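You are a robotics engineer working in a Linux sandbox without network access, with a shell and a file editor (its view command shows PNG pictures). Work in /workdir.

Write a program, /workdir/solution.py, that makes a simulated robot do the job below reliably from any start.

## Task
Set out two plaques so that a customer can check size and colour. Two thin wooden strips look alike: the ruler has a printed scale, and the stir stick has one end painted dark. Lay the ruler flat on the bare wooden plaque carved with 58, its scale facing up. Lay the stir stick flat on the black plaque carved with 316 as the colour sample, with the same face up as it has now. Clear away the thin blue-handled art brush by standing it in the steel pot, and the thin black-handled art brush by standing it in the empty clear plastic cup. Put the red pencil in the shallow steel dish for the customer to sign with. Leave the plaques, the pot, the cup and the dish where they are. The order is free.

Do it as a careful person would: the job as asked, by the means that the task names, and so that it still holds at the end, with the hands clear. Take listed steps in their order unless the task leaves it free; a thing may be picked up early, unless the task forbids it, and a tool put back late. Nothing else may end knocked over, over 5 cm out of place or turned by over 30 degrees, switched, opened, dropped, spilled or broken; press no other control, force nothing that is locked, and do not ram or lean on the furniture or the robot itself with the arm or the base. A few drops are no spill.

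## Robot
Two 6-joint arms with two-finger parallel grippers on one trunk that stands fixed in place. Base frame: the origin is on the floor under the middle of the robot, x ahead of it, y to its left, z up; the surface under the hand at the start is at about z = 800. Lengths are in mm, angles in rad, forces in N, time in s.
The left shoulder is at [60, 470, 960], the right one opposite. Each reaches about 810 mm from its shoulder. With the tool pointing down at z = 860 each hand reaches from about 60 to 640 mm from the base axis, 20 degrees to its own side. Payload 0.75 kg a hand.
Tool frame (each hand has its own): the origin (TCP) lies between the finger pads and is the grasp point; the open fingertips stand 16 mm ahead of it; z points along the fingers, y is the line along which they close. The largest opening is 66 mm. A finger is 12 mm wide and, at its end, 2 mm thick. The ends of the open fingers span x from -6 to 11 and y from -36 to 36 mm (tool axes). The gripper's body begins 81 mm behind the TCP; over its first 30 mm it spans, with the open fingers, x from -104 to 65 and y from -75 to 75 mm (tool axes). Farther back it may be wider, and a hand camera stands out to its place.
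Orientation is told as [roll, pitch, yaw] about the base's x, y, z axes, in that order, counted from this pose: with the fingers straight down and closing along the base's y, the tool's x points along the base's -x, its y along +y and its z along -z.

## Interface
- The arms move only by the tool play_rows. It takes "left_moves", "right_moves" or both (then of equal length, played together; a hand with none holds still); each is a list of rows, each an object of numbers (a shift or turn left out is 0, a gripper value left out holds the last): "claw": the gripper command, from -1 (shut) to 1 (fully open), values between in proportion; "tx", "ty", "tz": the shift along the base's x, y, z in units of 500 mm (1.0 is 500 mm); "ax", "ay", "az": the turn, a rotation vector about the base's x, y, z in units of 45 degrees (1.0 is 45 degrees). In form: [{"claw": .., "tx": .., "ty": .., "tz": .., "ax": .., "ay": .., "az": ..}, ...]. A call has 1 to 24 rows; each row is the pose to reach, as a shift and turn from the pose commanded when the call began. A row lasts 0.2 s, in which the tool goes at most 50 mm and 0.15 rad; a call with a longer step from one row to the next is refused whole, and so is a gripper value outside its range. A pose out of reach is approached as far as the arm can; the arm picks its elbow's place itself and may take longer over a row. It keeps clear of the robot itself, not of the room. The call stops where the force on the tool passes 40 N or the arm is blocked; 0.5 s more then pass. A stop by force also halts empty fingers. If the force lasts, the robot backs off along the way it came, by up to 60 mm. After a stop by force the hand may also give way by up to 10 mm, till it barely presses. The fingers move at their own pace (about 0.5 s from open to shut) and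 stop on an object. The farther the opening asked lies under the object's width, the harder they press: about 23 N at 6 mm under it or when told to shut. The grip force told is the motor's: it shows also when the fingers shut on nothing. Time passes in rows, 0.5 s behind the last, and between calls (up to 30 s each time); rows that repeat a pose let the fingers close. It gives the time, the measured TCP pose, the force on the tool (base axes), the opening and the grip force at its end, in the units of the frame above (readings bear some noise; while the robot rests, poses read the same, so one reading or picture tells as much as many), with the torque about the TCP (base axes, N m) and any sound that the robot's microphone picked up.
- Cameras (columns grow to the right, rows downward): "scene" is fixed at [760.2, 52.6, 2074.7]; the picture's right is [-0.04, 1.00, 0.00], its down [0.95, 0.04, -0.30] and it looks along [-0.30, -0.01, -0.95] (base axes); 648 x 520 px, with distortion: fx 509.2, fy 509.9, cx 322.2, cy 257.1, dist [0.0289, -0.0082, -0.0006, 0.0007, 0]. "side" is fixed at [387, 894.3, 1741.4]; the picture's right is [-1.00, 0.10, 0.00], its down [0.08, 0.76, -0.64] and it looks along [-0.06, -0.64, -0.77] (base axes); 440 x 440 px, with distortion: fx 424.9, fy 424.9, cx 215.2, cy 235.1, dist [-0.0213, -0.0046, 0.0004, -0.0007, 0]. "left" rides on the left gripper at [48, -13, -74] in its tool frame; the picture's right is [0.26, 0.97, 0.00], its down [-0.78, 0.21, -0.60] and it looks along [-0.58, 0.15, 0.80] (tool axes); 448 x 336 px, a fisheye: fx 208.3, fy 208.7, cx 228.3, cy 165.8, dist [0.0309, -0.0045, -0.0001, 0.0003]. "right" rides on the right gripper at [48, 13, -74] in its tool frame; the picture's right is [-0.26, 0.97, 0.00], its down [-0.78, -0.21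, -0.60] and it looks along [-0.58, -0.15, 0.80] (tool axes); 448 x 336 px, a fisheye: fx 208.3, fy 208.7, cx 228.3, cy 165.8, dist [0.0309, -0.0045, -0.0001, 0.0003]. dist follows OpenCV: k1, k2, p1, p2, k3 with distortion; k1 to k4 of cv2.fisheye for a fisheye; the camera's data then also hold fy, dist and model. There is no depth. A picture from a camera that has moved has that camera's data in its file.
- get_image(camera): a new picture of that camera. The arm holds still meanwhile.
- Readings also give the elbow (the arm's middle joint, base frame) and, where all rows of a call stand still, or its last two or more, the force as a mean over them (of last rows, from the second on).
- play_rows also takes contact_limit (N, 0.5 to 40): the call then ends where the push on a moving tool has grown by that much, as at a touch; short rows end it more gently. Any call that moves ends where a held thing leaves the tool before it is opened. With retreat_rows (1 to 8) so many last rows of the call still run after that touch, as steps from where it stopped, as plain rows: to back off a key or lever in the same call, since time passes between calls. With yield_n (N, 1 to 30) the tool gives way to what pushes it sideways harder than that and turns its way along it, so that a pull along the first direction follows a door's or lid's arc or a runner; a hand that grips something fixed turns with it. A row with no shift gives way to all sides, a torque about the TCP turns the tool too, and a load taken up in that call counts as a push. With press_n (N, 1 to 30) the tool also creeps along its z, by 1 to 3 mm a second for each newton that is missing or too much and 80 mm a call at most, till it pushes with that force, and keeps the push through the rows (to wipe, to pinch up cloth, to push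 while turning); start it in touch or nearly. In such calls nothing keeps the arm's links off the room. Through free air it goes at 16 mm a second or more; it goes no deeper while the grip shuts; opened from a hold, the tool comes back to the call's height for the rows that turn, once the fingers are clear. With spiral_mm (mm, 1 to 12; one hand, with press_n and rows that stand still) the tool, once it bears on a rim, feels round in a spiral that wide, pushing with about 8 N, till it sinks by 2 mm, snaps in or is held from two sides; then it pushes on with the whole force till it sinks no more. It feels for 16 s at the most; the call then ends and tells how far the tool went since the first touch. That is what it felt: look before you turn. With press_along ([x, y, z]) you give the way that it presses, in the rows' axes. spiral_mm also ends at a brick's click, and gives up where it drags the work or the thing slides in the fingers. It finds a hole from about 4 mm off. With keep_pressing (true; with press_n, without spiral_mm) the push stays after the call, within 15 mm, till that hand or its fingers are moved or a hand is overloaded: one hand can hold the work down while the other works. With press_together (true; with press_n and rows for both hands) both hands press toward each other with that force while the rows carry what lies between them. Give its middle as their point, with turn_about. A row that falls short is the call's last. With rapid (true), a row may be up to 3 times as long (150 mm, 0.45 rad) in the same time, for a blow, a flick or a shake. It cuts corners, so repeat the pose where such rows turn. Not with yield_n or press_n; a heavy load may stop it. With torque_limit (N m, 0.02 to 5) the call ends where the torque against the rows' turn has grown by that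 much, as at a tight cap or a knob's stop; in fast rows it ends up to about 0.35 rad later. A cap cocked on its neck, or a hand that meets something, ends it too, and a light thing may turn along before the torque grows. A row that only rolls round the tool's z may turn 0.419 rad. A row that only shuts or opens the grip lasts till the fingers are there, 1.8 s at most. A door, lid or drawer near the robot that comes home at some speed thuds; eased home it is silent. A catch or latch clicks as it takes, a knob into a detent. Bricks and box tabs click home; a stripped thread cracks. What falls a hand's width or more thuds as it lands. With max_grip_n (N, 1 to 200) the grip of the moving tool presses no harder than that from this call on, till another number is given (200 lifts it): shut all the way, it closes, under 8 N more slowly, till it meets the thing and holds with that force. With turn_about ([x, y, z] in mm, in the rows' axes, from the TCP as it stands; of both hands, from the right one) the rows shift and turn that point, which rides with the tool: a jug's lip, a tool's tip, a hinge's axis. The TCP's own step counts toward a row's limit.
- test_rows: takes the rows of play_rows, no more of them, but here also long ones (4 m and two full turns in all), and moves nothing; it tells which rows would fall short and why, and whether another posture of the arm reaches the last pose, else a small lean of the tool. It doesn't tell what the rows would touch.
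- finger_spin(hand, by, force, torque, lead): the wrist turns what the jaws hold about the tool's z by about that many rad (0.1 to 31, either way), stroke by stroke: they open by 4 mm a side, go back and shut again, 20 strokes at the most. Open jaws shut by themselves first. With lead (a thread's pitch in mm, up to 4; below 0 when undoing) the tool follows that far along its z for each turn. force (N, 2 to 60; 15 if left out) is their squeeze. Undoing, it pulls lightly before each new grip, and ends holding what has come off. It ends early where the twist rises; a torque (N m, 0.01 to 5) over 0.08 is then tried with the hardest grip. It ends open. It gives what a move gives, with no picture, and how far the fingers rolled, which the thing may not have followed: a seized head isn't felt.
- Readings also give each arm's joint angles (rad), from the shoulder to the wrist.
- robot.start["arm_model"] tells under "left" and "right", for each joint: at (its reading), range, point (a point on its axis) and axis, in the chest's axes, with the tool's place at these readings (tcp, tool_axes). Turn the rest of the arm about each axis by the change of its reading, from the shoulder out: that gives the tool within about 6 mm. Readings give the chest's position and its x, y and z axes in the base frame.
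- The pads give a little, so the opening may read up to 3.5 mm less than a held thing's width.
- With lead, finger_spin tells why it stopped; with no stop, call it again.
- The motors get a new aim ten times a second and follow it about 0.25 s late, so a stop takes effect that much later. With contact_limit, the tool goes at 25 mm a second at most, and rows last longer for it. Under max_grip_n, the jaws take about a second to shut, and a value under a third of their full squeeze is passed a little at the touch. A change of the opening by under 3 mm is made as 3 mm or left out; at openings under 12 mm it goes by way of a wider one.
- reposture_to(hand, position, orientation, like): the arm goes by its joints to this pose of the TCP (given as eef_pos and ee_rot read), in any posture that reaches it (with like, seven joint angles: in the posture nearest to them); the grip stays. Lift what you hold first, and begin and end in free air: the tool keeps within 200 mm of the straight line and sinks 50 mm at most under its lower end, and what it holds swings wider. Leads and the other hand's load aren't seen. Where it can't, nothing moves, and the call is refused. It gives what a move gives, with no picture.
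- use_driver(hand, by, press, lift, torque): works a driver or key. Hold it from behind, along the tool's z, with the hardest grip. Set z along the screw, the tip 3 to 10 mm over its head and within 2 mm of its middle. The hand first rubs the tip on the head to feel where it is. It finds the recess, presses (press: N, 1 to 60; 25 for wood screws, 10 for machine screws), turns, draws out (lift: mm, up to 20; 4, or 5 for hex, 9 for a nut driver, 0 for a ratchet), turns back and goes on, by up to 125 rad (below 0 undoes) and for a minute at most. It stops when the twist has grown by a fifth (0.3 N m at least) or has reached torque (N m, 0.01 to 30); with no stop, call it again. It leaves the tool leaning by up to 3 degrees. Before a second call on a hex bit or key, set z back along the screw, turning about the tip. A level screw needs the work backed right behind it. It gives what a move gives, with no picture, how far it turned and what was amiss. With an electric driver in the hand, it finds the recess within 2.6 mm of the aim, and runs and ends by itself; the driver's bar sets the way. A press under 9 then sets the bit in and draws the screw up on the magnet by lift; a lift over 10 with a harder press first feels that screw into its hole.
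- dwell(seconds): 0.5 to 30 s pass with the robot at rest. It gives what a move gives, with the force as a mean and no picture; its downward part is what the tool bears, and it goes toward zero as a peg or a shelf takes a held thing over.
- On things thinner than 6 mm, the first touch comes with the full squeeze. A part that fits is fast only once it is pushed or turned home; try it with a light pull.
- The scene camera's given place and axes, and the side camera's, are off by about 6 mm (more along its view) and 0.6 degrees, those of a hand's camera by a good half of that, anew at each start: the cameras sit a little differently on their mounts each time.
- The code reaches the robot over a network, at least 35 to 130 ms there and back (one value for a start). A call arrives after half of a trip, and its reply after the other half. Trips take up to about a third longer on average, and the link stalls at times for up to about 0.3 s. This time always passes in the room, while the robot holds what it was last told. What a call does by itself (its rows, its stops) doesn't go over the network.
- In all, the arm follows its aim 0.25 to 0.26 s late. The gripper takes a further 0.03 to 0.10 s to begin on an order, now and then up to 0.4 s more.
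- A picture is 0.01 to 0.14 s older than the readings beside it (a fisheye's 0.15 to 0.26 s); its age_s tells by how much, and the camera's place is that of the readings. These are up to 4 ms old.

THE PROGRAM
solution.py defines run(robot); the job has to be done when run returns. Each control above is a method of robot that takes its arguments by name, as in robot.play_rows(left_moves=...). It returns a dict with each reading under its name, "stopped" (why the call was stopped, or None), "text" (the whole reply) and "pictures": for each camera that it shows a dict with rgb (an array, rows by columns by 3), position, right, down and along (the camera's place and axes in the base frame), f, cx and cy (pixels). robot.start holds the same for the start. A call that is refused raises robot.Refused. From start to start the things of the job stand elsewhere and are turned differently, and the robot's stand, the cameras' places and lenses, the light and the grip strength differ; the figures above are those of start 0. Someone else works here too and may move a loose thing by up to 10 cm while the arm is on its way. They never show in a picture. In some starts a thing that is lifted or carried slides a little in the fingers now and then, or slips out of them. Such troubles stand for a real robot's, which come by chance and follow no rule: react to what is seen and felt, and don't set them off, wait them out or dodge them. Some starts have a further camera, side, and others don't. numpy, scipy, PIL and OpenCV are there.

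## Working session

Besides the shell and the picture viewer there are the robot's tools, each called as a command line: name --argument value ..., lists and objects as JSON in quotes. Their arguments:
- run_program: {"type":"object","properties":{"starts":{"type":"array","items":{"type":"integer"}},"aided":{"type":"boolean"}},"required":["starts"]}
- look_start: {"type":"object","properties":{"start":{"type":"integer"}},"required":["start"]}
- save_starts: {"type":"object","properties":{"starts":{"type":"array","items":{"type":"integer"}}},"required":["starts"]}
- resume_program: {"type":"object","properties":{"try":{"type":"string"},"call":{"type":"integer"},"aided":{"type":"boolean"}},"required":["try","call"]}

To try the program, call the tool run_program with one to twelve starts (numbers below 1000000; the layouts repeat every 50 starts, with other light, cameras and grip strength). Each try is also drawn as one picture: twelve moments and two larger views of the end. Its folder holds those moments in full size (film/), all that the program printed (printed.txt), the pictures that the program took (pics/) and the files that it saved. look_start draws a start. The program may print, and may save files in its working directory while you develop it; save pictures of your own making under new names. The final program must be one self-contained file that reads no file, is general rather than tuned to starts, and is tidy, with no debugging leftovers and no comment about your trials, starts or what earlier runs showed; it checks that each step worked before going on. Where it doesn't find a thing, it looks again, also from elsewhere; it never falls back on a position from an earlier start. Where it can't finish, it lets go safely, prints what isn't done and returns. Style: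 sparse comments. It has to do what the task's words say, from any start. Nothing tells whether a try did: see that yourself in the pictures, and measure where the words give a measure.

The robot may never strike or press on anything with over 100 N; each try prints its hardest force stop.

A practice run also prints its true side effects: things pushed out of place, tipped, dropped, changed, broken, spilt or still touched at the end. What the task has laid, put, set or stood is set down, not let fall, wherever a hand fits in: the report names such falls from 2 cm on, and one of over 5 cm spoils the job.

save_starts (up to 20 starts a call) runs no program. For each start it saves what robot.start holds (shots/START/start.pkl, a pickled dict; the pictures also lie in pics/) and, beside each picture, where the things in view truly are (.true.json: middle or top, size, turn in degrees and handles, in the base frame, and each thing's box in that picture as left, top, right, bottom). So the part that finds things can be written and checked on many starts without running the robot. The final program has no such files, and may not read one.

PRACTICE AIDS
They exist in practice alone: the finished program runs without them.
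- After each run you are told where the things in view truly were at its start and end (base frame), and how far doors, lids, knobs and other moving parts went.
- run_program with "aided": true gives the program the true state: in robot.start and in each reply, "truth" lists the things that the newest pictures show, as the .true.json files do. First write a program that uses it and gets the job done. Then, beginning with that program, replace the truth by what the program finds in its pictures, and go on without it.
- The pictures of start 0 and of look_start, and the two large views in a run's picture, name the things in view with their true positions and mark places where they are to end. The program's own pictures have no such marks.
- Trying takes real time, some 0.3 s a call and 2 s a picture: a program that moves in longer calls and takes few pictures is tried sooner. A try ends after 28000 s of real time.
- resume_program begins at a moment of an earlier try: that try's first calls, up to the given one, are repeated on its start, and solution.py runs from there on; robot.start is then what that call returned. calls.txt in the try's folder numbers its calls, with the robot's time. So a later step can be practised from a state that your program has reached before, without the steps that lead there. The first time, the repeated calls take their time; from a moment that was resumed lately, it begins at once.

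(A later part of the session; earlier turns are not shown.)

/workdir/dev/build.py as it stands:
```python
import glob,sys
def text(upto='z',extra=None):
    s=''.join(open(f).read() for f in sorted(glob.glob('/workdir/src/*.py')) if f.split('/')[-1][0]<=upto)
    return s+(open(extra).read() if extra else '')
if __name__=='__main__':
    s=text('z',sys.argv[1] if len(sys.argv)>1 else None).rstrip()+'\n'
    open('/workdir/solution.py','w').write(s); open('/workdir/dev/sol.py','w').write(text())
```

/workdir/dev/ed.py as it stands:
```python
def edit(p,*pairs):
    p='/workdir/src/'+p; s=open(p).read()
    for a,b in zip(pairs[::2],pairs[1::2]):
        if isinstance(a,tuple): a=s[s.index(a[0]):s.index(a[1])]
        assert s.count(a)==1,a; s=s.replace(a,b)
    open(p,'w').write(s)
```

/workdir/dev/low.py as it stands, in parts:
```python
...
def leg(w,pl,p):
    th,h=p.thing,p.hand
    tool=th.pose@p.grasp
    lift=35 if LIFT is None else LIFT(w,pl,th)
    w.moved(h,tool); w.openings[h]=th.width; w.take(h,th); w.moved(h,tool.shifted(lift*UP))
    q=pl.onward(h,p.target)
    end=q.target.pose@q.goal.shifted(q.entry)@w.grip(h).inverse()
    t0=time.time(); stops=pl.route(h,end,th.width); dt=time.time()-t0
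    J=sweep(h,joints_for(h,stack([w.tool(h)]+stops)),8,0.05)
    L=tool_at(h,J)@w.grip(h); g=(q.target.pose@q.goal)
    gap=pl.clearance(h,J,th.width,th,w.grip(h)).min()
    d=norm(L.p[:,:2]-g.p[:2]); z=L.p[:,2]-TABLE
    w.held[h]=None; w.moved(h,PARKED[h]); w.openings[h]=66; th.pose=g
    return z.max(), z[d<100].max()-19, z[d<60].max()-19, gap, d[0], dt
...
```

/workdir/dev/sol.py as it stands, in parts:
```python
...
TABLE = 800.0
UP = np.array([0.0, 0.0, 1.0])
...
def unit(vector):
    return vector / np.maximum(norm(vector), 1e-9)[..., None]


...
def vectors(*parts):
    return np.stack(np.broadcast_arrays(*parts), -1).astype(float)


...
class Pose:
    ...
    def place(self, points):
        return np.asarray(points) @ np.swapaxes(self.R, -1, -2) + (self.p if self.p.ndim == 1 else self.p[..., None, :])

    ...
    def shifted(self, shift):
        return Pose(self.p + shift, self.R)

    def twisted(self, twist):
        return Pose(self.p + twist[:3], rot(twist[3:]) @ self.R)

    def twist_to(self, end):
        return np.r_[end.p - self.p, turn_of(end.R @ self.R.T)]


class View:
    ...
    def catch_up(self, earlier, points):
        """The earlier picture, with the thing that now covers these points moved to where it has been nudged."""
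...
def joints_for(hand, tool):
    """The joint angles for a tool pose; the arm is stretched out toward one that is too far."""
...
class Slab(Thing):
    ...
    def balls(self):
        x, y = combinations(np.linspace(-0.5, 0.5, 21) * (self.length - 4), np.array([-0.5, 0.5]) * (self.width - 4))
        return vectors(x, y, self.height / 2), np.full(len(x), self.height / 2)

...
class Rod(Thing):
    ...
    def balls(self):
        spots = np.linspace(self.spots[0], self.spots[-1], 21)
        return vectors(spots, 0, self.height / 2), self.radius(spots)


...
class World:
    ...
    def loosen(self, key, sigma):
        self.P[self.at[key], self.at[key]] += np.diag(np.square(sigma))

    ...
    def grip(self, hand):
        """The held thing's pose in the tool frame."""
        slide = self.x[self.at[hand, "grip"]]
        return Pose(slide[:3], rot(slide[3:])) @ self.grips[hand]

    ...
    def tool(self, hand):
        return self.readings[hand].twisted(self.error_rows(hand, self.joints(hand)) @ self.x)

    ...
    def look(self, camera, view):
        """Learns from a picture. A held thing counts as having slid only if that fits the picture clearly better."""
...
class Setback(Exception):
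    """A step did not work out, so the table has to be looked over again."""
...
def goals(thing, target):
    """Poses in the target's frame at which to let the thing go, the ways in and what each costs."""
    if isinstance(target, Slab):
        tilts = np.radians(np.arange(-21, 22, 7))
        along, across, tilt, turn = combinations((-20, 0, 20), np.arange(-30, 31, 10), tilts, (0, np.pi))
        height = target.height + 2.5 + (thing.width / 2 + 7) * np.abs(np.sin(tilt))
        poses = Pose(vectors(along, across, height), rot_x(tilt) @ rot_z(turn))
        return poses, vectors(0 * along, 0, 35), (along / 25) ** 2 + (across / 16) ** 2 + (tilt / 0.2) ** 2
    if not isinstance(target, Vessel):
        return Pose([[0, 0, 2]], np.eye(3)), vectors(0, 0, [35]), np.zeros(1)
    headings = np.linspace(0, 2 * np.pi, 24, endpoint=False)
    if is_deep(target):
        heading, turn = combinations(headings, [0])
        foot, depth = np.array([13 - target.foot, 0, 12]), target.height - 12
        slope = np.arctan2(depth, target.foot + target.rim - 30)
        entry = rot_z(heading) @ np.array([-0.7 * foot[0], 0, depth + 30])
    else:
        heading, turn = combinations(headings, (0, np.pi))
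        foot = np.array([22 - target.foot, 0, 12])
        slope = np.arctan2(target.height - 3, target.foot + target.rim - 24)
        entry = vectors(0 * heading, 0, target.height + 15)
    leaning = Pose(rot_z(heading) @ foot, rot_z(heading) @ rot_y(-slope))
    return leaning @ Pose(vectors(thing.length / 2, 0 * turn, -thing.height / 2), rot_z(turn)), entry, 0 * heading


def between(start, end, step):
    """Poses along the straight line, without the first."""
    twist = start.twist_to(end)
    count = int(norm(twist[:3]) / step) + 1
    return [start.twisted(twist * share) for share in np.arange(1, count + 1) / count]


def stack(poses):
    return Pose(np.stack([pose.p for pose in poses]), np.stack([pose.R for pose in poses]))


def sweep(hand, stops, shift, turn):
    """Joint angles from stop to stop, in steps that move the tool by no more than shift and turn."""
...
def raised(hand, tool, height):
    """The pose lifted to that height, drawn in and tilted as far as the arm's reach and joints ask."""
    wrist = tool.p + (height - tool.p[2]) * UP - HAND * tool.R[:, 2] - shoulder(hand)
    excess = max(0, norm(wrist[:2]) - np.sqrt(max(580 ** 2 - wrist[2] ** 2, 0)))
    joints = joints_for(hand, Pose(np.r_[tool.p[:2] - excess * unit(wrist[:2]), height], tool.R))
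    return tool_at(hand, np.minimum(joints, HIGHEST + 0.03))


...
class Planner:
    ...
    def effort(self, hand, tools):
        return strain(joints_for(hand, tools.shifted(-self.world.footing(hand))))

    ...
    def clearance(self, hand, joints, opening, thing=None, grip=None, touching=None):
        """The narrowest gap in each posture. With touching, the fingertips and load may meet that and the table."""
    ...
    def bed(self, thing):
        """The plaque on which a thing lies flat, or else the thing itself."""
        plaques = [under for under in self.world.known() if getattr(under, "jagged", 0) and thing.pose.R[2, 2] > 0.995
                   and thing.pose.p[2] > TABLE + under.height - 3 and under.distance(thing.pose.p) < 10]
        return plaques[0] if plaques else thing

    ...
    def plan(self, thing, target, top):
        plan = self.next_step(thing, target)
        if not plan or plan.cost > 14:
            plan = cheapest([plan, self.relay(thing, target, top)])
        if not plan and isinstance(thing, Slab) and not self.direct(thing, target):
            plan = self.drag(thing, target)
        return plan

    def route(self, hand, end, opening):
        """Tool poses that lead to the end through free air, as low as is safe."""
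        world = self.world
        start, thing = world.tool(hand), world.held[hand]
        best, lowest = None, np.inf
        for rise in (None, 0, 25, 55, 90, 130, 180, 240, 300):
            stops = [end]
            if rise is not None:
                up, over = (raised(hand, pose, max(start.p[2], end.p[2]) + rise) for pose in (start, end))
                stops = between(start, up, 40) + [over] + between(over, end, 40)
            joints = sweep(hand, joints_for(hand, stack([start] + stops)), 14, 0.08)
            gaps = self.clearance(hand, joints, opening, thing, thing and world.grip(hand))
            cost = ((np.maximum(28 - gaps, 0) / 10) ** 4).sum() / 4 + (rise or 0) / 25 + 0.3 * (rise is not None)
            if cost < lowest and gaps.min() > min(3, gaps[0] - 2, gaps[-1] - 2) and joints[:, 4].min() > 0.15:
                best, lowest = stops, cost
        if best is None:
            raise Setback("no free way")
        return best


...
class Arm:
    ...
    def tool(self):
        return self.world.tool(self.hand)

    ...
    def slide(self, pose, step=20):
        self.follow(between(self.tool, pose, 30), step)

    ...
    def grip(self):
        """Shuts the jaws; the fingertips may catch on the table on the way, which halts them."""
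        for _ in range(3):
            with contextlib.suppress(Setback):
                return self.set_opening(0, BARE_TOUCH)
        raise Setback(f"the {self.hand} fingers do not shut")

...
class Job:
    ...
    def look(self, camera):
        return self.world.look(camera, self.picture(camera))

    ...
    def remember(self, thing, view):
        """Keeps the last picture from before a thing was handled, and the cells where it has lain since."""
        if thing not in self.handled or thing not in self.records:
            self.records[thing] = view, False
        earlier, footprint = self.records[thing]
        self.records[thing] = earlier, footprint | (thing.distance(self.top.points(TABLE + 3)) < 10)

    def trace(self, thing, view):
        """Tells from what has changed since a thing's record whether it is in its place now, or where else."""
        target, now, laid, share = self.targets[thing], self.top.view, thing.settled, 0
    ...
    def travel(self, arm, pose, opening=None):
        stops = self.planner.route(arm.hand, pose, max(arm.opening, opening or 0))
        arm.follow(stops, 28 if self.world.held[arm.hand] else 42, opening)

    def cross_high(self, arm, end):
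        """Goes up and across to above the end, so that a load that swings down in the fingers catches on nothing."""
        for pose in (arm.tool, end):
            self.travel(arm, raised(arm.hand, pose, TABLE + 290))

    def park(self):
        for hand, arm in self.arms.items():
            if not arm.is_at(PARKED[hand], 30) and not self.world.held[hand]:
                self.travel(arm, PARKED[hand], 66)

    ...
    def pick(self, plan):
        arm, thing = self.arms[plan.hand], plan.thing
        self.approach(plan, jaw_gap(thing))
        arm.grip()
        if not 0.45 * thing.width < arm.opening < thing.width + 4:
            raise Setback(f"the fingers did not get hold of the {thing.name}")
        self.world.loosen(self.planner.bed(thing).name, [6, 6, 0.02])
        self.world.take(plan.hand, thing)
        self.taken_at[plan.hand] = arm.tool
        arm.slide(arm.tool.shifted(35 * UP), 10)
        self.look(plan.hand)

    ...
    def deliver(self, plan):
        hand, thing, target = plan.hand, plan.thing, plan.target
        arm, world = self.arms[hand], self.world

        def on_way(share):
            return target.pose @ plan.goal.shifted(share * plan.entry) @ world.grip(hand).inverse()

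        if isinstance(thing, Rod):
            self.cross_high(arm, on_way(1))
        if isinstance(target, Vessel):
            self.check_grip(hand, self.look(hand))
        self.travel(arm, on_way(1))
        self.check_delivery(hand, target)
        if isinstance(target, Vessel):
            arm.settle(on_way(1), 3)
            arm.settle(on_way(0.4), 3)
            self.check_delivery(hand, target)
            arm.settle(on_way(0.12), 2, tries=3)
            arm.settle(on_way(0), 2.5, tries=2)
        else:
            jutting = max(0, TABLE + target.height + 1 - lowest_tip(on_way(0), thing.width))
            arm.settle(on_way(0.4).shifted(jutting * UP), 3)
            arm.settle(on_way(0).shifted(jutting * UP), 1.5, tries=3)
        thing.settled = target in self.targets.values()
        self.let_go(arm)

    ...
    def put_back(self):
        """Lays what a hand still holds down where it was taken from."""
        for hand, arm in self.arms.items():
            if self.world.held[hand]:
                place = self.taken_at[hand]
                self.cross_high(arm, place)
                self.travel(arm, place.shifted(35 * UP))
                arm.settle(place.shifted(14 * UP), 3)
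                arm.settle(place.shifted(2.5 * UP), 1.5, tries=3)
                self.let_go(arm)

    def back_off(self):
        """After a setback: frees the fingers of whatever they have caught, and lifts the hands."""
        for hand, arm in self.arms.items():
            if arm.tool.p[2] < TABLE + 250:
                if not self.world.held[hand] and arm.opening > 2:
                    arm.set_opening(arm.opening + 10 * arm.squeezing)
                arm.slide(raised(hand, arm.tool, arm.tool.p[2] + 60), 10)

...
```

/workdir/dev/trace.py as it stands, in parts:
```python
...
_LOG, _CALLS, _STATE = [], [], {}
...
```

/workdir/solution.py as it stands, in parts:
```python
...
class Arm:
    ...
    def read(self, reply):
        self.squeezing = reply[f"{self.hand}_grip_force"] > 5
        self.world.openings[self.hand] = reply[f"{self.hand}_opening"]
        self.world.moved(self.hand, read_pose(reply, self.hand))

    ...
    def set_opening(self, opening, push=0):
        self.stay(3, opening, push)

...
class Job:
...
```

View /workdir/view/a.png

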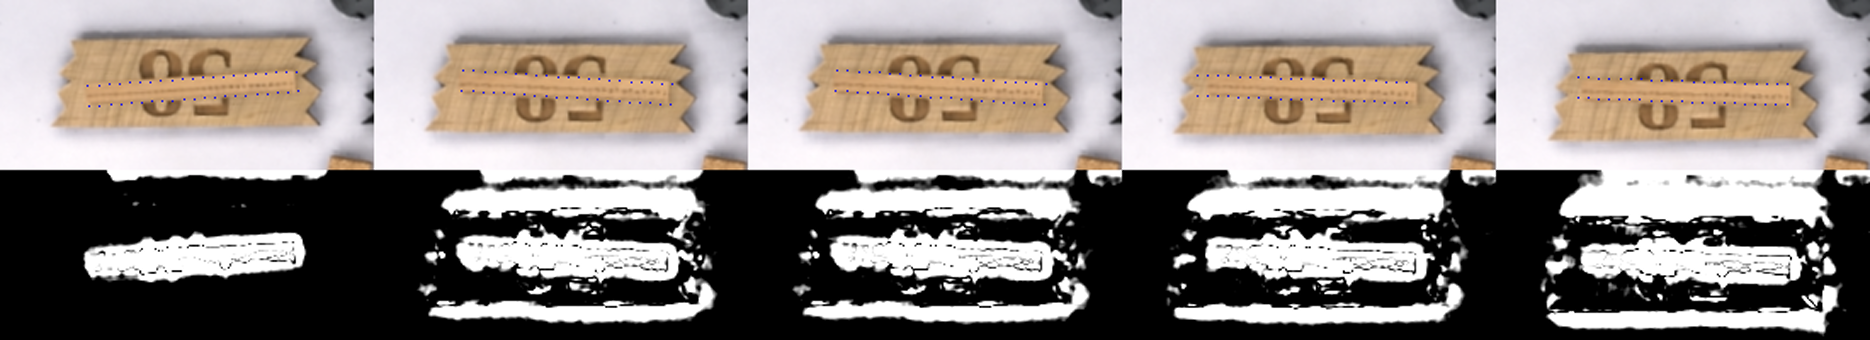

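```bash
cd /workdir/dev; export OMP_NUM_THREADS=1; cat > e2.py <<'E'
from ed import edit
edit('e_plan.py',
'''        return poses, vectors(0 * along, 0, 35), (along''', '''        return poses, vectors(0 * along, 0, 20), (along''',
('''    def route(self, hand, end, opening):''', '''        if best is None:
            raise Setback("no free way")'''),
'''    def ways(self, hand, start, end, low):
        """Stops that lead to the end straight, over or, to stay low, round what lies between; and what that costs."""
        yield [end], 0
        for rise in (0, 25, 55, 90, 130, 180, 240, 300):
            up, over = (raised(hand, pose, max(start.p[2], end.p[2]) + rise) for pose in (start, end))
            yield between(start, up, 40) + [over] + between(over, end, 40), 0.3 + rise / (8 if low else 25)
        for aside in (-75, -50, -25, 25, 50, 75) if low else ():
            shift = aside * unit(np.cross(UP, end.p - start.p))
            stops = [start.twisted(share * start.twist_to(end)).shifted(shift) for share in (0.25, 0.75)]
            yield stops + [end], abs(aside) / 40 + 0.3 * self.effort(hand, stack(stops)).max()

    def route(self, hand, end, opening):
        """Tool poses that lead to the end through free air. A strip stays low, so that it cannot fall far."""
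        world = self.world
        start, thing = world.tool(hand), world.held[hand]
        best, lowest, low = None, np.inf, isinstance(thing, Slab)
        for stops, cost in self.ways(hand, start, end, low):
            joints = sweep(hand, joints_for(hand, stack([start] + stops)), 14, 0.08)
            gaps = self.clearance(hand, joints, opening, thing, thing and world.grip(hand))
            cost += ((np.maximum((24 if low else 28) - gaps, 0) / 10) ** 4).sum() / 4
            if cost < lowest and gaps.min() > min(3, gaps[0] - 2, gaps[-1] - 2) and joints[:, 4].min() > 0.15:
                best, lowest = stops, cost
''')
edit('g_job.py',
'''        earlier, footprint = self.records[thing]
        if target.pose:
            poses''', '''        earlier, footprint = self.records[thing]
        if target.pose:
            if isinstance(target, Slab):
                earlier = now.catch_up(earlier, target.pose.place(target.balls()[0]))
            poses''',
('''    def cross_high(self, arm, end):''', '''    def park(self):'''),
'''    def cross_high(self, arm, end):
        """Takes a rod up and across to above the end, so that it catches on nothing if it swings down."""
        for pose in (arm.tool, end) if isinstance(self.world.held[arm.hand], Rod) else ():
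            self.travel(arm, raised(arm.hand, pose, TABLE + 290))

''',
'''        if isinstance(thing, Rod):
            self.cross_high(arm, on_way(1))
''', '''        self.cross_high(arm, on_way(1))
''',
'''        self.world.loosen(self.planner.bed(thing).name, [6, 6, 0.02])
''', '''        bed = self.planner.bed(thing)
        self.world.loosen(bed.name, [6, 6, 0.02])
''',
'''        arm.slide(arm.tool.shifted(35 * UP), 10)
        self.look(plan.hand)''', '''        arm.slide(arm.tool.shifted((38 if bed is thing else 22) * UP), 10)
        self.look(plan.hand)''',
'''                self.travel(arm, place.shifted(35 * UP))''', '''                self.travel(arm, place.shifted(30 * UP))''',
'''        """After a setback: frees the fingers of whatever they have caught, and lifts the hands."""
        for hand, arm in self.arms.items():
            if arm.tool.p[2] < TABLE + 250:''', '''        """After a setback: frees the fingers of whatever they have caught and lifts them, unless they hold a strip."""
        for hand, arm in self.arms.items():
            if arm.tool.p[2] < TABLE + 250 and not isinstance(self.world.held[hand], Slab):''')
E
python e2.py; python - <<'E'
import build; open('sol.py','w').write(build.text())
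E
sed -i 's/lift=35 if/lift=38 if/' low.py; python low.py | awk '{print}' | grep -v 'top 4[0-9] fall100 2[0-9].*top [45][0-9] fall100 [23][0-9].*xx' | cut -c1-110
```

```text
0 top 48 fall100 29 fall60 29 gap 24 dist 218 0.1s | top 46 fall100 27 fall60 27 gap 8 dist 125 0.1s
1 top 48 fall100 29 fall60 29 gap 23 dist 217 0.1s | top 44 fall100 25 fall60 25 gap 22 dist 106 0.1s
2 top 44 fall100 25 fall60 25 gap 22 dist 129 0.1s | top 49 fall100 30 fall60 30 gap 20 dist 122 0.1s
3 top 42 fall100 23 fall60 23 gap 20 dist 123 0.1s | top 44 fall100 25 fall60 25 gap 23 dist 125 0.1s
4 top 44 fall100 25 fall60 25 gap 22 dist 173 0.1s | top 46 fall100 27 fall60 27 gap 20 dist 111 0.1s
5 top 46 fall100 27 fall60 27 gap 23 dist 191 0.1s | top 46 fall100 27 fall60 27 gap 15 dist 130 0.1s
6 top 45 fall100 26 fall60 26 gap 23 dist 169 0.1s | top 49 fall100 30 fall60 30 gap 20 dist 122 0.1s
7 top 43 fall100 24 fall60 24 gap 22 dist 139 0.1s | top 46 fall100 27 fall60 27 gap 17 dist 122 0.1s
8 top 43 fall100 24 fall60 24 gap 22 dist 117 0.1s | top 46 fall100 27 fall60 27 gap 22 dist 137 0.1s
9 top 50 fall100 31 fall60 31 gap 21 dist 170 0.1s | top 46 fall100 27 fall60 27 gap 16 dist 129 0.1s
10 top 42 fall100 23 fall60 23 gap 21 dist 141 0.1s | top 44 fall100 25 fall60 25 gap 23 dist 125 0.1s
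11 top 47 fall100 28 fall60 28 gap 24 dist 191 0.1s | top 49 fall100 30 fall60 30 gap 18 dist 128 0.1s
12 top 43 fall100 24 fall60 24 gap 22 dist 118 0.1s | top 46 fall100 27 fall60 27 gap 21 dist 132 0.1s
13 top 47 fall100 28 fall60 28 gap 18 dist 199 0.1s | top 46 fall100 27 fall60 27 gap 22 dist 122 0.1s
14 top 43 fall100 24 fall60 24 gap 21 dist 126 0.1s | top 47 fall100 27 fall60 27 gap 15 dist 195 0.1s
15 top 42 fall100 23 fall60 23 gap 21 dist 113 0.1s | top 46 fall100 27 fall60 27 gap 22 dist 122 0.1s
16 top 43 fall100 24 fall60 24 gap 22 dist 129 0.1s | top 44 fall100 25 fall60 25 gap 22 dist 111 0.1s
17 top 47 fall100 28 fall60 28 gap 24 dist 185 0.1s | top 44 fall100 25 fall60 25 gap 22 dist 111 0.1s
18 top 46 fall100 27 fall60 27 gap 23 dist 182 0.1s | top 46 fall100 27 fall60 27 gap 20 dist 129 0.1s
19 top 45 fall100 26 fall60 26 gap 23 dist 153 0.1s | top 49 fall100 30 fall60 30 gap 19 dist 111 0.1s
20 top 43 fall100 24 fall60 24 gap 17 dist 155 0.1s | top 46 fall100 27 fall60 27 gap 20 dist 100 0.1s
21 top 45 fall100 26 fall60 26 gap 23 dist 226 0.1s | top 46 fall100 27 fall60 27 gap 20 dist 108 0.1s
22 top 43 fall100 24 fall60 24 gap 22 dist 124 0.1s | top 46 fall100 27 fall60 27 gap 20 dist 92 0.1s
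23 top 45 fall100 26 fall60 26 gap 22 dist 162 0.1s | top 46 fall100 27 fall60 27 gap 21 dist 132 0.1s
24 top 47 fall100 28 fall60 28 gap 21 dist 215 0.1s | top 49 fall100 30 fall60 30 gap 19 dist 102 0.1s
25 top 44 fall100 25 fall60 25 gap 21 dist 141 0.1s | top 49 fall100 30 fall60 30 gap 20 dist 122 0.1s
26 top 47 fall100 28 fall60 28 gap 21 dist 159 0.1s | top 49 fall100 30 fall60 30 gap 18 dist 106 0.1s
27 top 43 fall100 24 fall60 24 gap 22 dist 134 0.1s | top 44 fall100 25 fall60 25 gap 23 dist 125 0.1s
28 top 50 fall100 31 fall60 31 gap 22 dist 202 0.1s | top 46 fall100 27 fall60 27 gap 22 dist 118 0.1s
29 top 44 fall100 25 fall60 25 gap 23 dist 140 0.1s | top 46 fall100 27 fall60 27 gap 22 dist 115 0.1s
30 top 45 fall100 26 fall60 26 gap 23 dist 225 0.1s | top 49 fall100 30 fall60 30 gap 20 dist 122 0.1s
31 top 43 fall100 24 fall60 24 gap 22 dist 134 0.1s | top 46 fall100 27 fall60 27 gap 21 dist 115 0.1s
32 top 43 fall100 24 fall60 24 gap 22 dist 133 0.1s | top 49 fall100 30 fall60 30 gap 20 dist 133 0.1s
33 top 43 fall100 24 fall60 24 gap 22 dist 175 0.1s | top 46 fall100 27 fall60 27 gap 21 dist 129 0.1s
34 top 44 fall100 25 fall60 25 gap 23 dist 196 0.1s | top 46 fall100 27 fall60 27 gap 22 dist 166 0.1s
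35 top 44 fall100 25 fall60 25 gap 21 dist 170 0.1s | top 46 fall100 27 fall60 27 gap 20 dist 123 0.1s
36 top 44 fall100 25 fall60 25 gap 21 dist 189 0.1s | top 49 fall100 30 fall60 30 gap 18 dist 127 0.1s
37 top 44 fall100 25 fall60 25 gap 23 dist 127 0.1s | top 46 fall100 27 fall60 27 gap 21 dist 125 0.1s
38 top 42 fall100 23 fall60 23 gap 21 dist 103 0.1s | top 46 fall100 27 fall60 27 gap 22 dist 122 0.1s
39 top 43 fall100 24 fall60 24 gap 21 dist 163 0.1s | top 49 fall100 30 fall60 30 gap 13 dist 125 0.1s
40 top 42 fall100 23 fall60 23 gap 21 dist 107 0.1s | top 49 fall100 30 fall60 30 gap 18 dist 125 0.1s
41 top 42 fall100 23 fall60 23 gap 21 dist 111 0.1s | top 44 fall100 25 fall60 25 gap 22 dist 112 0.1s
42 top 43 fall100 24 fall60 24 gap 22 dist 134 0.1s | top 42 fall100 23 fall60 23 gap 19 dist 112 0.1s
43 top 42 fall100 23 fall60 23 gap 20 dist 130 0.1s | top 46 fall100 27 fall60 27 gap 22 dist 181 0.1s
44 top 45 fall100 26 fall60 26 gap 22 dist 169 0.1s | top 46 fall100 27 fall60 27 gap 22 dist 151 0.1s
45 top 47 fall100 28 fall60 28 gap 23 dist 199 0.1s | top 46 fall100 27 fall60 27 gap 21 dist 115 0.1s
46 top 45 fall100 26 fall60 26 gap 22 dist 168 0.1s | top 46 fall100 27 fall60 27 gap 23 dist 171 0.1s
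47 top 47 fall100 28 fall60 28 gap 23 dist 212 0.1s | top 46 fall100 27 fall60 27 gap 21 dist 94 0.1s
48 top 43 fall100 24 fall60 24 gap 22 dist 134 0.1s | top 46 fall100 27 fall60 27 gap 21 dist 132 0.1s
49 top 43 fall100 24 fall60 24 gap 22 dist 137 0.1s | top 49 fall100 30 fall60 30 gap 18 dist 83 0.1s
100 fall100>45 0 fall60>45 0 top>50 2 min gap [ 8. 13. 15. 15. 16. 17. 17. 18.]
```

```bash
cd /workdir/dev; export OMP_NUM_THREADS=1; (cat trace.py; cat <<'E'

# experiment: each strip is let fall twice over its plaque, somewhat askew
_cd = Job.check_delivery
_RNG = np.random.default_rng(int(time.time() * 1000) % 100000)
def _drop(j, hand, target):
    _cd(j, hand, target)
    t, arm = j.world.held[hand], j.arms[hand]
    if isinstance(target, Slab) and _STATE.get(t.name, 0) < 2:
        _STATE[t.name] = _STATE.get(t.name, 0) + 1
        across = target.pose.R[:, 1] * np.sign(target.pose.R[0, 1])
        arm.slide(arm.tool.twisted(np.r_[-across * _RNG.uniform(0, 35), 0, 0, _RNG.uniform(-0.12, 0.12)]))
        j.world.held[hand] = None
        arm.set_opening(t.width + 10)
        raise Setback('EXPERIMENT drop ' + t.name)
Job.check_delivery = _drop
E
) > dropexp.py; python build.py dropexp.py; python -c "import ast;ast.parse(open('../solution.py').read())"
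```

```text
(no output)
```

run_program --starts '[6027,6034,6000,6009,6013,6028,6039,6040]' --aided true

```text
start 6027: the program ran to its end; ended at 299 s after 190 calls; force stops 0; side effects: ruler was let fall 2 cm into its place; picture: runs/061_start6027/film.png
truly, at the start (base frame, mm): ruler middle [420.0, -320.0, 801.0], turned -90.0 degrees; bare plaque middle [560.0, -300.0, 809.0], turned -90.0 degrees; stir stick middle [420.0, 190.0, 802.0], turned -90.0 degrees; black plaque middle [560.0, 160.0, 809.0], turned -90.0 degrees; art brush middle [308.0, 299.0, 805.0], turned 63.0 degrees; brush pot middle [433.0, -34.0, 852.0], turned 0.0 degrees; art brush middle [380.0, -430.0, 805.0], turned -96.0 degrees; mixing cup middle [302.0, -114.0, 843.0], turned -46.0 degrees; pencil middle [365.0, 79.0, 804.0], turned -87.0 degrees; steel parts dish middle [422.0, 554.0, 820.0], turned -147.0 degrees
truly, at the end (base frame, mm): ruler middle [529.0, -303.0, 821.0], turned -92.0 degrees; bare plaque middle [562.0, -300.0, 809.0], turned -90.0 degrees; stir stick middle [543.0, 158.0, 821.0], turned -86.0 degrees; black plaque middle [560.0, 160.0, 809.0], turned -90.0 degrees; art brush middle [458.0, -44.0, 899.0], turned -17.0 degrees; brush pot middle [433.0, -34.0, 852.0], turned 0.0 degrees; art brush middle [321.0, -149.0, 891.0], turned -63.0 degrees; mixing cup middle [302.0, -113.0, 843.0], turned -46.0 degrees; pencil middle [389.0, 574.0, 833.0], turned -31.0 degrees; steel parts dish middle [422.0, 554.0, 820.0], turned -147.0 degrees
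Trying again: the ruler is not where it was.
Trying again: EXPERIMENT drop ruler.
Trying again: EXPERIMENT drop ruler.
Trying again: EXPERIMENT drop stir stick.
Trying again: EXPERIMENT drop stir stick.
Not done: the ruler is not in its place at the bare plaque.

start 6034: the program ran to its end; ended at 708 s after 260 calls; force stops 0; side effects: none; picture: runs/061_start6034/film.png
truly, at the start (base frame, mm): ruler middle [420.0, -370.0, 801.0], turned -90.0 degrees; bare plaque middle [632.0, -386.0, 809.0], turned 84.0 degrees; stir stick middle [387.0, 143.0, 802.0], turned -90.0 degrees; black plaque middle [560.0, 111.0, 809.0], turned -90.0 degrees; art brush middle [312.0, 224.0, 805.0], turned 108.0 degrees; brush pot middle [489.0, -161.0, 852.0], turned 178.0 degrees; art brush middle [298.0, -478.0, 805.0], turned -120.0 degrees; mixing cup middle [300.0, -211.0, 843.0], turned 137.0 degrees; pencil middle [320.0, -44.0, 804.0], turned -74.0 degrees; steel parts dish middle [392.0, 451.0, 820.0], turned -166.0 degrees
truly, at the end (base frame, mm): ruler middle [610.0, -384.0, 822.0], turned -102.0 degrees; bare plaque middle [640.0, -387.0, 809.0], turned 84.0 degrees; stir stick middle [551.0, 133.0, 821.0], turned -90.0 degrees; black plaque middle [564.0, 109.0, 809.0], turned -90.0 degrees; art brush middle [513.0, -172.0, 899.0], turned -26.0 degrees; brush pot middle [489.0, -161.0, 852.0], turned 178.0 degrees; art brush middle [296.0, -251.0, 890.0], turned -94.0 degrees; mixing cup middle [300.0, -210.0, 843.0], turned 137.0 degrees; pencil middle [353.0, 459.0, 833.0], turned -14.0 degrees; steel parts dish middle [392.0, 451.0, 820.0], turned -166.0 degrees
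Trying again: EXPERIMENT drop ruler.
Trying again: EXPERIMENT drop ruler.
Trying again: the ruler is not where it was.
Trying again: EXPERIMENT drop stir stick.
Trying again: EXPERIMENT drop stir stick.
Trying again: the ruler is not where it was.
Trying again: the ruler is not where it was.
Trying again: the ruler is not where it was.
Trying again: the ruler is not where it was.
Trying again: the ruler is not where it was.
Trying again: the ruler is not where it was.
Not done: the ruler is not in its place at the bare plaque.

start 6000: the program ran to its end; ended at 283 s after 178 calls; force stops 0; side effects: ruler was let fall 2 cm into its place; picture: runs/061_start6000/film.png
truly, at the start (base frame, mm): ruler middle [437.0, -365.0, 801.0], turned -98.0 degrees; bare plaque middle [672.0, -346.0, 809.0], turned -94.0 degrees; stir stick middle [470.0, 190.0, 802.0], turned -90.0 degrees; black plaque middle [610.0, 160.0, 809.0], turned -90.0 degrees; art brush middle [410.0, 179.0, 805.0], turned 110.0 degrees; brush pot middle [466.0, -4.0, 852.0], turned 87.0 degrees; art brush middle [333.0, -352.0, 805.0], turned -101.0 degrees; mixing cup middle [348.0, -134.0, 843.0], turned -67.0 degrees; pencil middle [320.0, 133.0, 804.0], turned 72.0 degrees; steel parts dish middle [372.0, 522.0, 820.0], turned 50.0 degrees
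truly, at the end (base frame, mm): ruler middle [649.0, -343.0, 821.0], turned -90.0 degrees; bare plaque middle [672.0, -346.0, 809.0], turned -94.0 degrees; stir stick middle [614.0, 158.0, 821.0], turned -91.0 degrees; black plaque middle [616.0, 159.0, 809.0], turned -91.0 degrees; art brush middle [491.0, -11.0, 899.0], turned -16.0 degrees; brush pot middle [466.0, -4.0, 852.0], turned 87.0 degrees; art brush middle [360.0, -172.0, 890.0], turned -73.0 degrees; mixing cup middle [348.0, -133.0, 843.0], turned -67.0 degrees; pencil middle [354.0, 548.0, 832.0], turned 121.0 degrees; steel parts dish middle [372.0, 522.0, 820.0], turned 50.0 degrees
truly, parts that move: right table drawer slides from 0 (shut) to 320 (open) mm: 0 at the start, 0 to 0 on the way, 0 at the end; middle table drawer slides from 0 (shut) to 320 (open) mm: 0 at the start, 0 to 0 on the way, 0 at the end
Trying again: EXPERIMENT drop ruler.
Trying again: EXPERIMENT drop stir stick.
Trying again: EXPERIMENT drop stir stick.

start 6009: the program ran to its end; ended at 324 s after 193 calls; force stops 0; side effects: ruler was let fall 3 cm into its place; picture: runs/061_start6009/film.png
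truly, at the start (base frame, mm): ruler middle [517.0, -290.0, 801.0], turned -105.0 degrees; bare plaque middle [711.0, -324.0, 809.0], turned -86.0 degrees; stir stick middle [470.0, 190.0, 802.0], turned -90.0 degrees; black plaque middle [610.0, 161.0, 809.0], turned -90.0 degrees; art brush middle [386.0, 299.0, 805.0], turned 116.0 degrees; brush pot middle [478.0, -22.0, 852.0], turned -164.0 degrees; art brush middle [348.0, -350.0, 805.0], turned 123.0 degrees; mixing cup middle [383.0, -170.0, 843.0], turned -57.0 degrees; pencil middle [323.0, 96.0, 804.0], turned 75.0 degrees; steel parts dish middle [383.0, 523.0, 820.0], turned 106.0 degrees
truly, at the end (base frame, mm): ruler middle [656.0, -330.0, 821.0], turned -82.0 degrees; bare plaque middle [711.0, -324.0, 809.0], turned -86.0 degrees; stir stick middle [609.0, 157.0, 821.0], turned 88.0 degrees; black plaque middle [618.0, 158.0, 809.0], turned -92.0 degrees; art brush middle [504.0, -26.0, 899.0], turned -10.0 degrees; brush pot middle [478.0, -22.0, 852.0], turned -164.0 degrees; art brush middle [343.0, -159.0, 891.0], turned 165.0 degrees; mixing cup middle [383.0, -170.0, 843.0], turned -57.0 degrees; pencil middle [355.0, 551.0, 834.0], turned 134.0 degrees; steel parts dish middle [383.0, 523.0, 820.0], turned 106.0 degrees
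truly, parts that move: right table drawer slides from 0 (shut) to 320 (open) mm: 0 at the start, 0 to 0 on the way, 0 at the end; middle table drawer slides from 0 (shut) to 320 (open) mm: 0 at the start, 0 to 0 on the way, 0 at the end
Trying again: EXPERIMENT drop ruler.
Trying again: EXPERIMENT drop stir stick.
Trying again: EXPERIMENT drop stir stick.
Not done: the ruler is not in its place at the bare plaque.

start 6013: the program ran to its end; ended at 779 s after 292 calls; force stops 0; side effects: ruler was let fall 2 cm into its place; picture: runs/061_start6013/film.png
truly, at the start (base frame, mm): ruler middle [420.0, -420.0, 801.0], turned -90.0 degrees; bare plaque middle [624.0, -457.0, 809.0], turned -96.0 degrees; stir stick middle [420.0, 90.0, 802.0], turned -90.0 degrees; black plaque middle [560.0, 60.0, 809.0], turned -90.0 degrees; art brush middle [356.0, 114.0, 805.0], turned 100.0 degrees; brush pot middle [471.0, -209.0, 852.0], turned -117.0 degrees; art brush middle [304.0, -413.0, 805.0], turned -67.0 degrees; mixing cup middle [315.0, -234.0, 843.0], turned 99.0 degrees; pencil middle [273.0, -71.0, 804.0], turned 83.0 degrees; steel parts dish middle [480.0, 412.0, 820.0], turned 175.0 degrees
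truly, at the end (base frame, mm): ruler middle [603.0, -433.0, 821.0], turned -101.0 degrees; bare plaque middle [628.0, -457.0, 809.0], turned -96.0 degrees; stir stick middle [536.0, 65.0, 821.0], turned -91.0 degrees; black plaque middle [565.0, 59.0, 809.0], turned -91.0 degrees; art brush middle [491.0, -226.0, 899.0], turned -40.0 degrees; brush pot middle [471.0, -209.0, 852.0], turned -117.0 degrees; art brush middle [317.0, -275.0, 891.0], turned -89.0 degrees; mixing cup middle [315.0, -234.0, 843.0], turned 100.0 degrees; pencil middle [457.0, 434.0, 832.0], turned 135.0 degrees; steel parts dish middle [480.0, 412.0, 820.0], turned 175.0 degrees
Trying again: EXPERIMENT drop ruler.
Trying again: EXPERIMENT drop ruler.
Trying again: EXPERIMENT drop stir stick.
Trying again: the ruler is not where it was.
Trying again: the ruler is not where it was.
Trying again: the ruler is not where it was.
Trying again: the ruler is not where it was.
Trying again: the ruler is not where it was.
Trying again: the ruler is not where it was.
Trying again: the ruler is not where it was.
Trying again: EXPERIMENT drop stir stick.
Not done: the ruler is not in its place at the bare plaque.

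start 6028: the program ran to its end; ended at 290 s after 181 calls; force stops 0; side effects: ruler was let fall 3 cm into its place; picture: runs/061_start6028/film.png
truly, at the start (base frame, mm): ruler middle [484.0, -335.0, 801.0], turned -101.0 degrees; bare plaque middle [714.0, -341.0, 809.0], turned -87.0 degrees; stir stick middle [476.0, 201.0, 802.0], turned -92.0 degrees; black plaque middle [610.0, 161.0, 809.0], turned -90.0 degrees; art brush middle [351.0, 264.0, 805.0], turned 127.0 degrees; brush pot middle [455.0, -64.0, 852.0], turned -91.0 degrees; art brush middle [320.0, -421.0, 805.0], turned 88.0 degrees; mixing cup middle [381.0, -171.0, 843.0], turned 176.0 degrees; pencil middle [382.0, 79.0, 804.0], turned -64.0 degrees; steel parts dish middle [520.0, 559.0, 820.0], turned 49.0 degrees
truly, at the end (base frame, mm): ruler middle [684.0, -339.0, 821.0], turned -88.0 degrees; bare plaque middle [714.0, -341.0, 809.0], turned -87.0 degrees; stir stick middle [606.0, 164.0, 821.0], turned -90.0 degrees; black plaque middle [614.0, 159.0, 809.0], turned -90.0 degrees; art brush middle [477.0, -78.0, 899.0], turned -30.0 degrees; brush pot middle [455.0, -64.0, 852.0], turned -91.0 degrees; art brush middle [342.0, -158.0, 891.0], turned 165.0 degrees; mixing cup middle [381.0, -171.0, 843.0], turned 176.0 degrees; pencil middle [480.0, 560.0, 833.0], turned -1.0 degrees; steel parts dish middle [520.0, 559.0, 820.0], turned 49.0 degrees
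truly, parts that move: right table drawer slides from 0 (shut) to 320 (open) mm: 0 at the start, 0 to 0 on the way, 0 at the end; middle table drawer slides from 0 (shut) to 320 (open) mm: 0 at the start, 0 to 0 on the way, 0 at the end
Trying again: EXPERIMENT drop ruler.
Trying again: EXPERIMENT drop stir stick.
Trying again: EXPERIMENT drop stir stick.
Not done: the ruler is not in its place at the bare plaque.

start 6039: the program ran to its end; ended at 373 s after 212 calls; force stops 1, the hardest at 40 N; side effects: ruler doesn't lie flat; picture: runs/061_start6039/film.png
truly, at the start (base frame, mm): ruler middle [453.0, -509.0, 801.0], turned -82.0 degrees; bare plaque middle [587.0, -403.0, 809.0], turned -95.0 degrees; stir stick middle [470.0, 90.0, 802.0], turned -90.0 degrees; black plaque middle [610.0, 61.0, 809.0], turned -90.0 degrees; art brush middle [423.0, 155.0, 805.0], turned -101.0 degrees; brush pot middle [463.0, -109.0, 852.0], turned -5.0 degrees; art brush middle [343.0, -438.0, 805.0], turned -67.0 degrees; mixing cup middle [330.0, -166.0, 843.0], turned -97.0 degrees; pencil middle [327.0, 30.0, 804.0], turned -63.0 degrees; steel parts dish middle [489.0, 445.0, 820.0], turned -41.0 degrees
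truly, at the end (base frame, mm): ruler middle [660.0, -403.0, 819.0], turned -72.0 degrees; bare plaque middle [587.0, -403.0, 809.0], turned -95.0 degrees; stir stick middle [606.0, 72.0, 821.0], turned -90.0 degrees; black plaque middle [615.0, 59.0, 809.0], turned -91.0 degrees; art brush middle [487.0, -115.0, 899.0], turned -15.0 degrees; brush pot middle [462.0, -109.0, 852.0], turned -5.0 degrees; art brush middle [344.0, -204.0, 890.0], turned -71.0 degrees; mixing cup middle [330.0, -165.0, 843.0], turned -97.0 degrees; pencil middle [451.0, 455.0, 833.0], turned -16.0 degrees; steel parts dish middle [489.0, 445.0, 820.0], turned -41.0 degrees
truly, parts that move: right table drawer slides from 0 (shut) to 320 (open) mm: 0 at the start, 0 to 0 on the way, 0 at the end; middle table drawer slides from 0 (shut) to 320 (open) mm: 0 at the start, 0 to 0 on the way, 0 at the end
Trying again: EXPERIMENT drop ruler.
Trying again: the ruler is not where it was.
Trying again: EXPERIMENT drop stir stick.
Trying again: EXPERIMENT drop stir stick.
Not done: the ruler is not in its place at the bare plaque.

start 6040: the program ran to its end; ended at 390 s after 254 calls; force stops 1, the hardest at 40 N; side effects: none; picture: runs/061_start6040/film.png
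truly, at the start (base frame, mm): ruler middle [470.0, -370.0, 801.0], turned -90.0 degrees; bare plaque middle [585.0, -373.0, 809.0], turned 87.0 degrees; stir stick middle [470.0, 140.0, 802.0], turned -90.0 degrees; black plaque middle [610.0, 110.0, 809.0], turned -90.0 degrees; art brush middle [323.0, 330.0, 805.0], turned -87.0 degrees; brush pot middle [485.0, -64.0, 852.0], turned 176.0 degrees; art brush middle [302.0, -489.0, 805.0], turned 90.0 degrees; mixing cup middle [365.0, -195.0, 843.0], turned 119.0 degrees; pencil middle [385.0, 136.0, 804.0], turned 73.0 degrees; steel parts dish middle [517.0, 448.0, 820.0], turned 13.0 degrees
truly, at the end (base frame, mm): ruler middle [603.0, -379.0, 821.0], turned -92.0 degrees; bare plaque middle [604.0, -374.0, 809.0], turned 88.0 degrees; stir stick middle [605.0, 107.0, 821.0], turned -91.0 degrees; black plaque middle [615.0, 109.0, 809.0], turned -91.0 degrees; art brush middle [493.0, -89.0, 899.0], turned -77.0 degrees; brush pot middle [485.0, -64.0, 852.0], turned 176.0 degrees; art brush middle [330.0, -174.0, 890.0], turned 149.0 degrees; mixing cup middle [365.0, -195.0, 843.0], turned 119.0 degrees; pencil middle [507.0, 486.0, 834.0], turned 105.0 degrees; steel parts dish middle [517.0, 448.0, 820.0], turned 13.0 degrees
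truly, parts that move: right table drawer slides from 0 (shut) to 320 (open) mm: 0 at the start, 0 to 0 on the way, 0 at the end; middle table drawer slides from 0 (shut) to 320 (open) mm: 0 at the start, 0 to 0 on the way, 0 at the end
Trying again: EXPERIMENT drop ruler.
Trying again: the ruler slipped out of the fingers.
Trying again: EXPERIMENT drop ruler.
Trying again: EXPERIMENT drop stir stick.
Trying again: EXPERIMENT drop stir stick.
```

```bash
cd /workdir/runs; for s in 6027 6000 6009 6028 6039; do echo == $s; grep -v ' move\|press\|jaws\|touched\|FLECK\|OVERT\|ALIGN' 061_start$s/log.txt | grep -A9 'drop ruler' | sed 's/\(blackbr\|bluebru\|cup\|dish\|nearedg\|pencil\|pot\|sideedg\|blackpl\|fingers\):[0-9\/]*\( e:[0-9\/]*\)\? //g; s/stir st.*shares/ shares/' | cut -c1-200; done
```

```text
== 6027
[33] SETBACK EXPERIMENT drop ruler
[38] look scene barepla:44/56 ruler:0/61 e:0/10 stirsti:61/61 e:8/8 
[38] FOUND {'ruler': [0.47, 534.27, -311.8, 1.52]}
[38] SEAT ruler 819.0 [0. 0. 0.]
[38] look scene barepla:45/56 ruler:34/58 stirsti:61/61 e:8/8 
[38] SURVEY ruler [ 1. -7.]  shares 0.95 0.91
[38] PICK ruler>bare plaque right cost 0 spot 15 pitch 0 lean 0.00 flip 0 goal [ 0.   0.  21.5] carry
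[40] look right barepla:49/50 ruler:72/74  dr [-1.5 -1.9 -0.6][0.4 0.3 0. ]
[48] look right barepla:28/28 ruler:65/70  dr [ 0.2 -0.1  0.3][-0.   0.1 -0. ]
[54] look right barepla:25/25 ruler:41/47 e:5/5  dr [ 0.   0.  -0.5][-0.   0.1 -0. ] grip [ 0.2 -0.   0. ][ 0.1 -0.1  0.1] est-true [-0.8 -6.9 -1.5] tilt 0/0 yaw 84/-96.0
--
[59] SETBACK EXPERIMENT drop ruler
[63] look scene barepla:40/54 ruler:41/57 stirsti:61/61 e:8/8 
[63] SURVEY ruler [-3. -7.]  shares
[63] PICK stir stick>black plaque left cost 2 spot -15 pitch 0 lean 0.00 flip 1 goal [ 0. 10. 24.] carry
[66] look left stirsti:63/63 e:4/4  dl [-2.2 -3.5  0.2][ 4.7 -1.7 -1.6]
[68] look left stirsti:69/69 e:4/4  dl [ 0.7 -0.2  0.2][-0.1 -0.1 -0.1]
[71] look left stirsti:66/66 e:4/4  dl [ 0.8 -0.4 -1.1][0.  0.2 0. ]
[77] look left stirsti:44/44 e:4/4  dl [ 0.2  0.  -0.6][-0.1  0.1  0. ] grip [0.2 0.  0.4][-0.3  0.6 -0.4] est-true [-4.  -6.6 -0. ] tilt 1/1 yaw -90/-90.0
[77] DELIVER stir stick>black plaque left cost 1 spot -14 pitch -1 lean 0.00 flip 1 goal [ 0. 10. 24.] carry
[79] look left stirsti:43/44 e:4/4  dl [-0.   0.2  0.3][ 0.2 -0.   0.2] grip [ 0.1 -0.   0.2][-0.1  0.7 -0.5] est-true [-4.3 -7.2  0.4] tilt -0/6 yaw -89/-89.0
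== 6000
[22] SETBACK EXPERIMENT drop ruler
[27] look scene barepla:47/50 ruler:0/54 e:0/10 stirsti:54/54 e:5/5 
[27] FOUND {'ruler': [0.42, 654.96, -350.4, 1.57]}
[27] SEAT ruler 819.0 [0. 0. 0.]
[27] look scene barepla:47/50 ruler:49/52 stirsti:54/54 e:5/5 
[27] SURVEY ruler [ -5. -11.]  shares 1.00 1.00
[27] PICK stir stick>black plaque left cost 4 spot -15 pitch 0 lean 0.00 flip 1 goal [20.  10.  26.5] carry
[30] look left stirsti:69/69 e:4/4  dl [-2.7 -6.5 -0.3][ 2.7 -1.9 -2.4]
[32] look left stirsti:72/72 e:4/4  dl [-1.6 -2.9  0.4][ 0.  -0.1  0. ]
[35] look left stirsti:69/69 e:4/4  dl [ 0.4 -0.6 -0.7][-0.  -0.1 -0.1]
== 6009
[24] SETBACK EXPERIMENT drop ruler
[28] look scene barepla:34/57 ruler:0/59 e:0/10 stirsti:58/58 e:8/8 
[28] FOUND {'ruler': [0.55, 673.72, -333.19, 1.73]}
[28] SEAT ruler 819.0 [-0.  0.  0.]
[28] look scene barepla:32/33 ruler:50/60 e:3/3 stirsti:58/58 e:8/8 
[28] SURVEY ruler [14. -2.]  shares 0.87 0.69
[28] PICK stir stick>black plaque left cost 6 spot 15 pitch 0 lean 0.00 flip 0 goal [20.  10.  28.8] carry
[30] look left barepla:9/9 ruler:24/27 e:1/1 stirsti:71/71 e:4/4  dl [16.6  5.1 -1.6][1.8 2.4 1.5]
[32] look left barepla:9/9 ruler:18/23 stirsti:73/73 e:4/4  dl [ 1.2  0.3 -0.3][0.  0.2 0.1]
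[36] look left barepla:7/7 ruler:5/9 stirsti:68/68 e:4/4  dl [1.1 0.1 0.5][-0.  0. -0.]
== 6028
[24] SETBACK EXPERIMENT drop ruler
[28] look scene barepla:52/52 ruler:0/58 e:0/10 stirsti:56/56 e:8/8 
[28] FOUND {'ruler': [0.53, 679.29, -328.63, 1.68]}
[28] SEAT ruler 819.0 [0. 0. 0.]
[28] look scene barepla:52/52 ruler:40/54 stirsti:56/56 e:8/8 
[28] SURVEY ruler [-7. 12.]  shares 0.97 0.88
[28] PICK stir stick>black plaque left cost 4 spot -15 pitch 0 lean 0.00 flip 1 goal [20.  10.  26.5] carry
[31] look left stirsti:65/65 e:4/4  dl [-0.6 16.   2.1][-1.   2.5 -0.2]
[33] look left stirsti:72/72 e:4/4  dl [1.1 0.7 0.3][-0.3  0.2  0. ]
[36] look left stirsti:68/68 e:4/4  dl [-0.5 -0.3 -0.2][ 0.  -0.1  0. ]
== 6039
[21] SETBACK EXPERIMENT drop ruler
[26] look scene barepla:45/49 ruler:0/57 e:0/10 stirsti:44/44 e:5/5 
[26] FOUND {'ruler': [0.44, 595.4, -421.57, 1.41]}
[26] SEAT ruler 819.0 [0. 0. 0.]
[26] look scene barepla:45/49 ruler:31/51 stirsti:44/44 e:5/5 
[26] SURVEY ruler [ -2. -18.]  shares 0.86 0.82
[26] PICK ruler>bare plaque right cost 0 spot 0 pitch 0 lean 0.00 flip 1 goal [ 0.   0.  21.5] carry
[29] look right barepla:58/58 ruler:55/77  dr [-2.1 -1.  -0.2][0.1 0.1 0.1]
[32] look right barepla:26/35 ruler:16/75  dr [ 1.1 -0.6  0.4][ 0.1 -0.  -0.1]
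[32] SETBACK the ruler is not where it was
```

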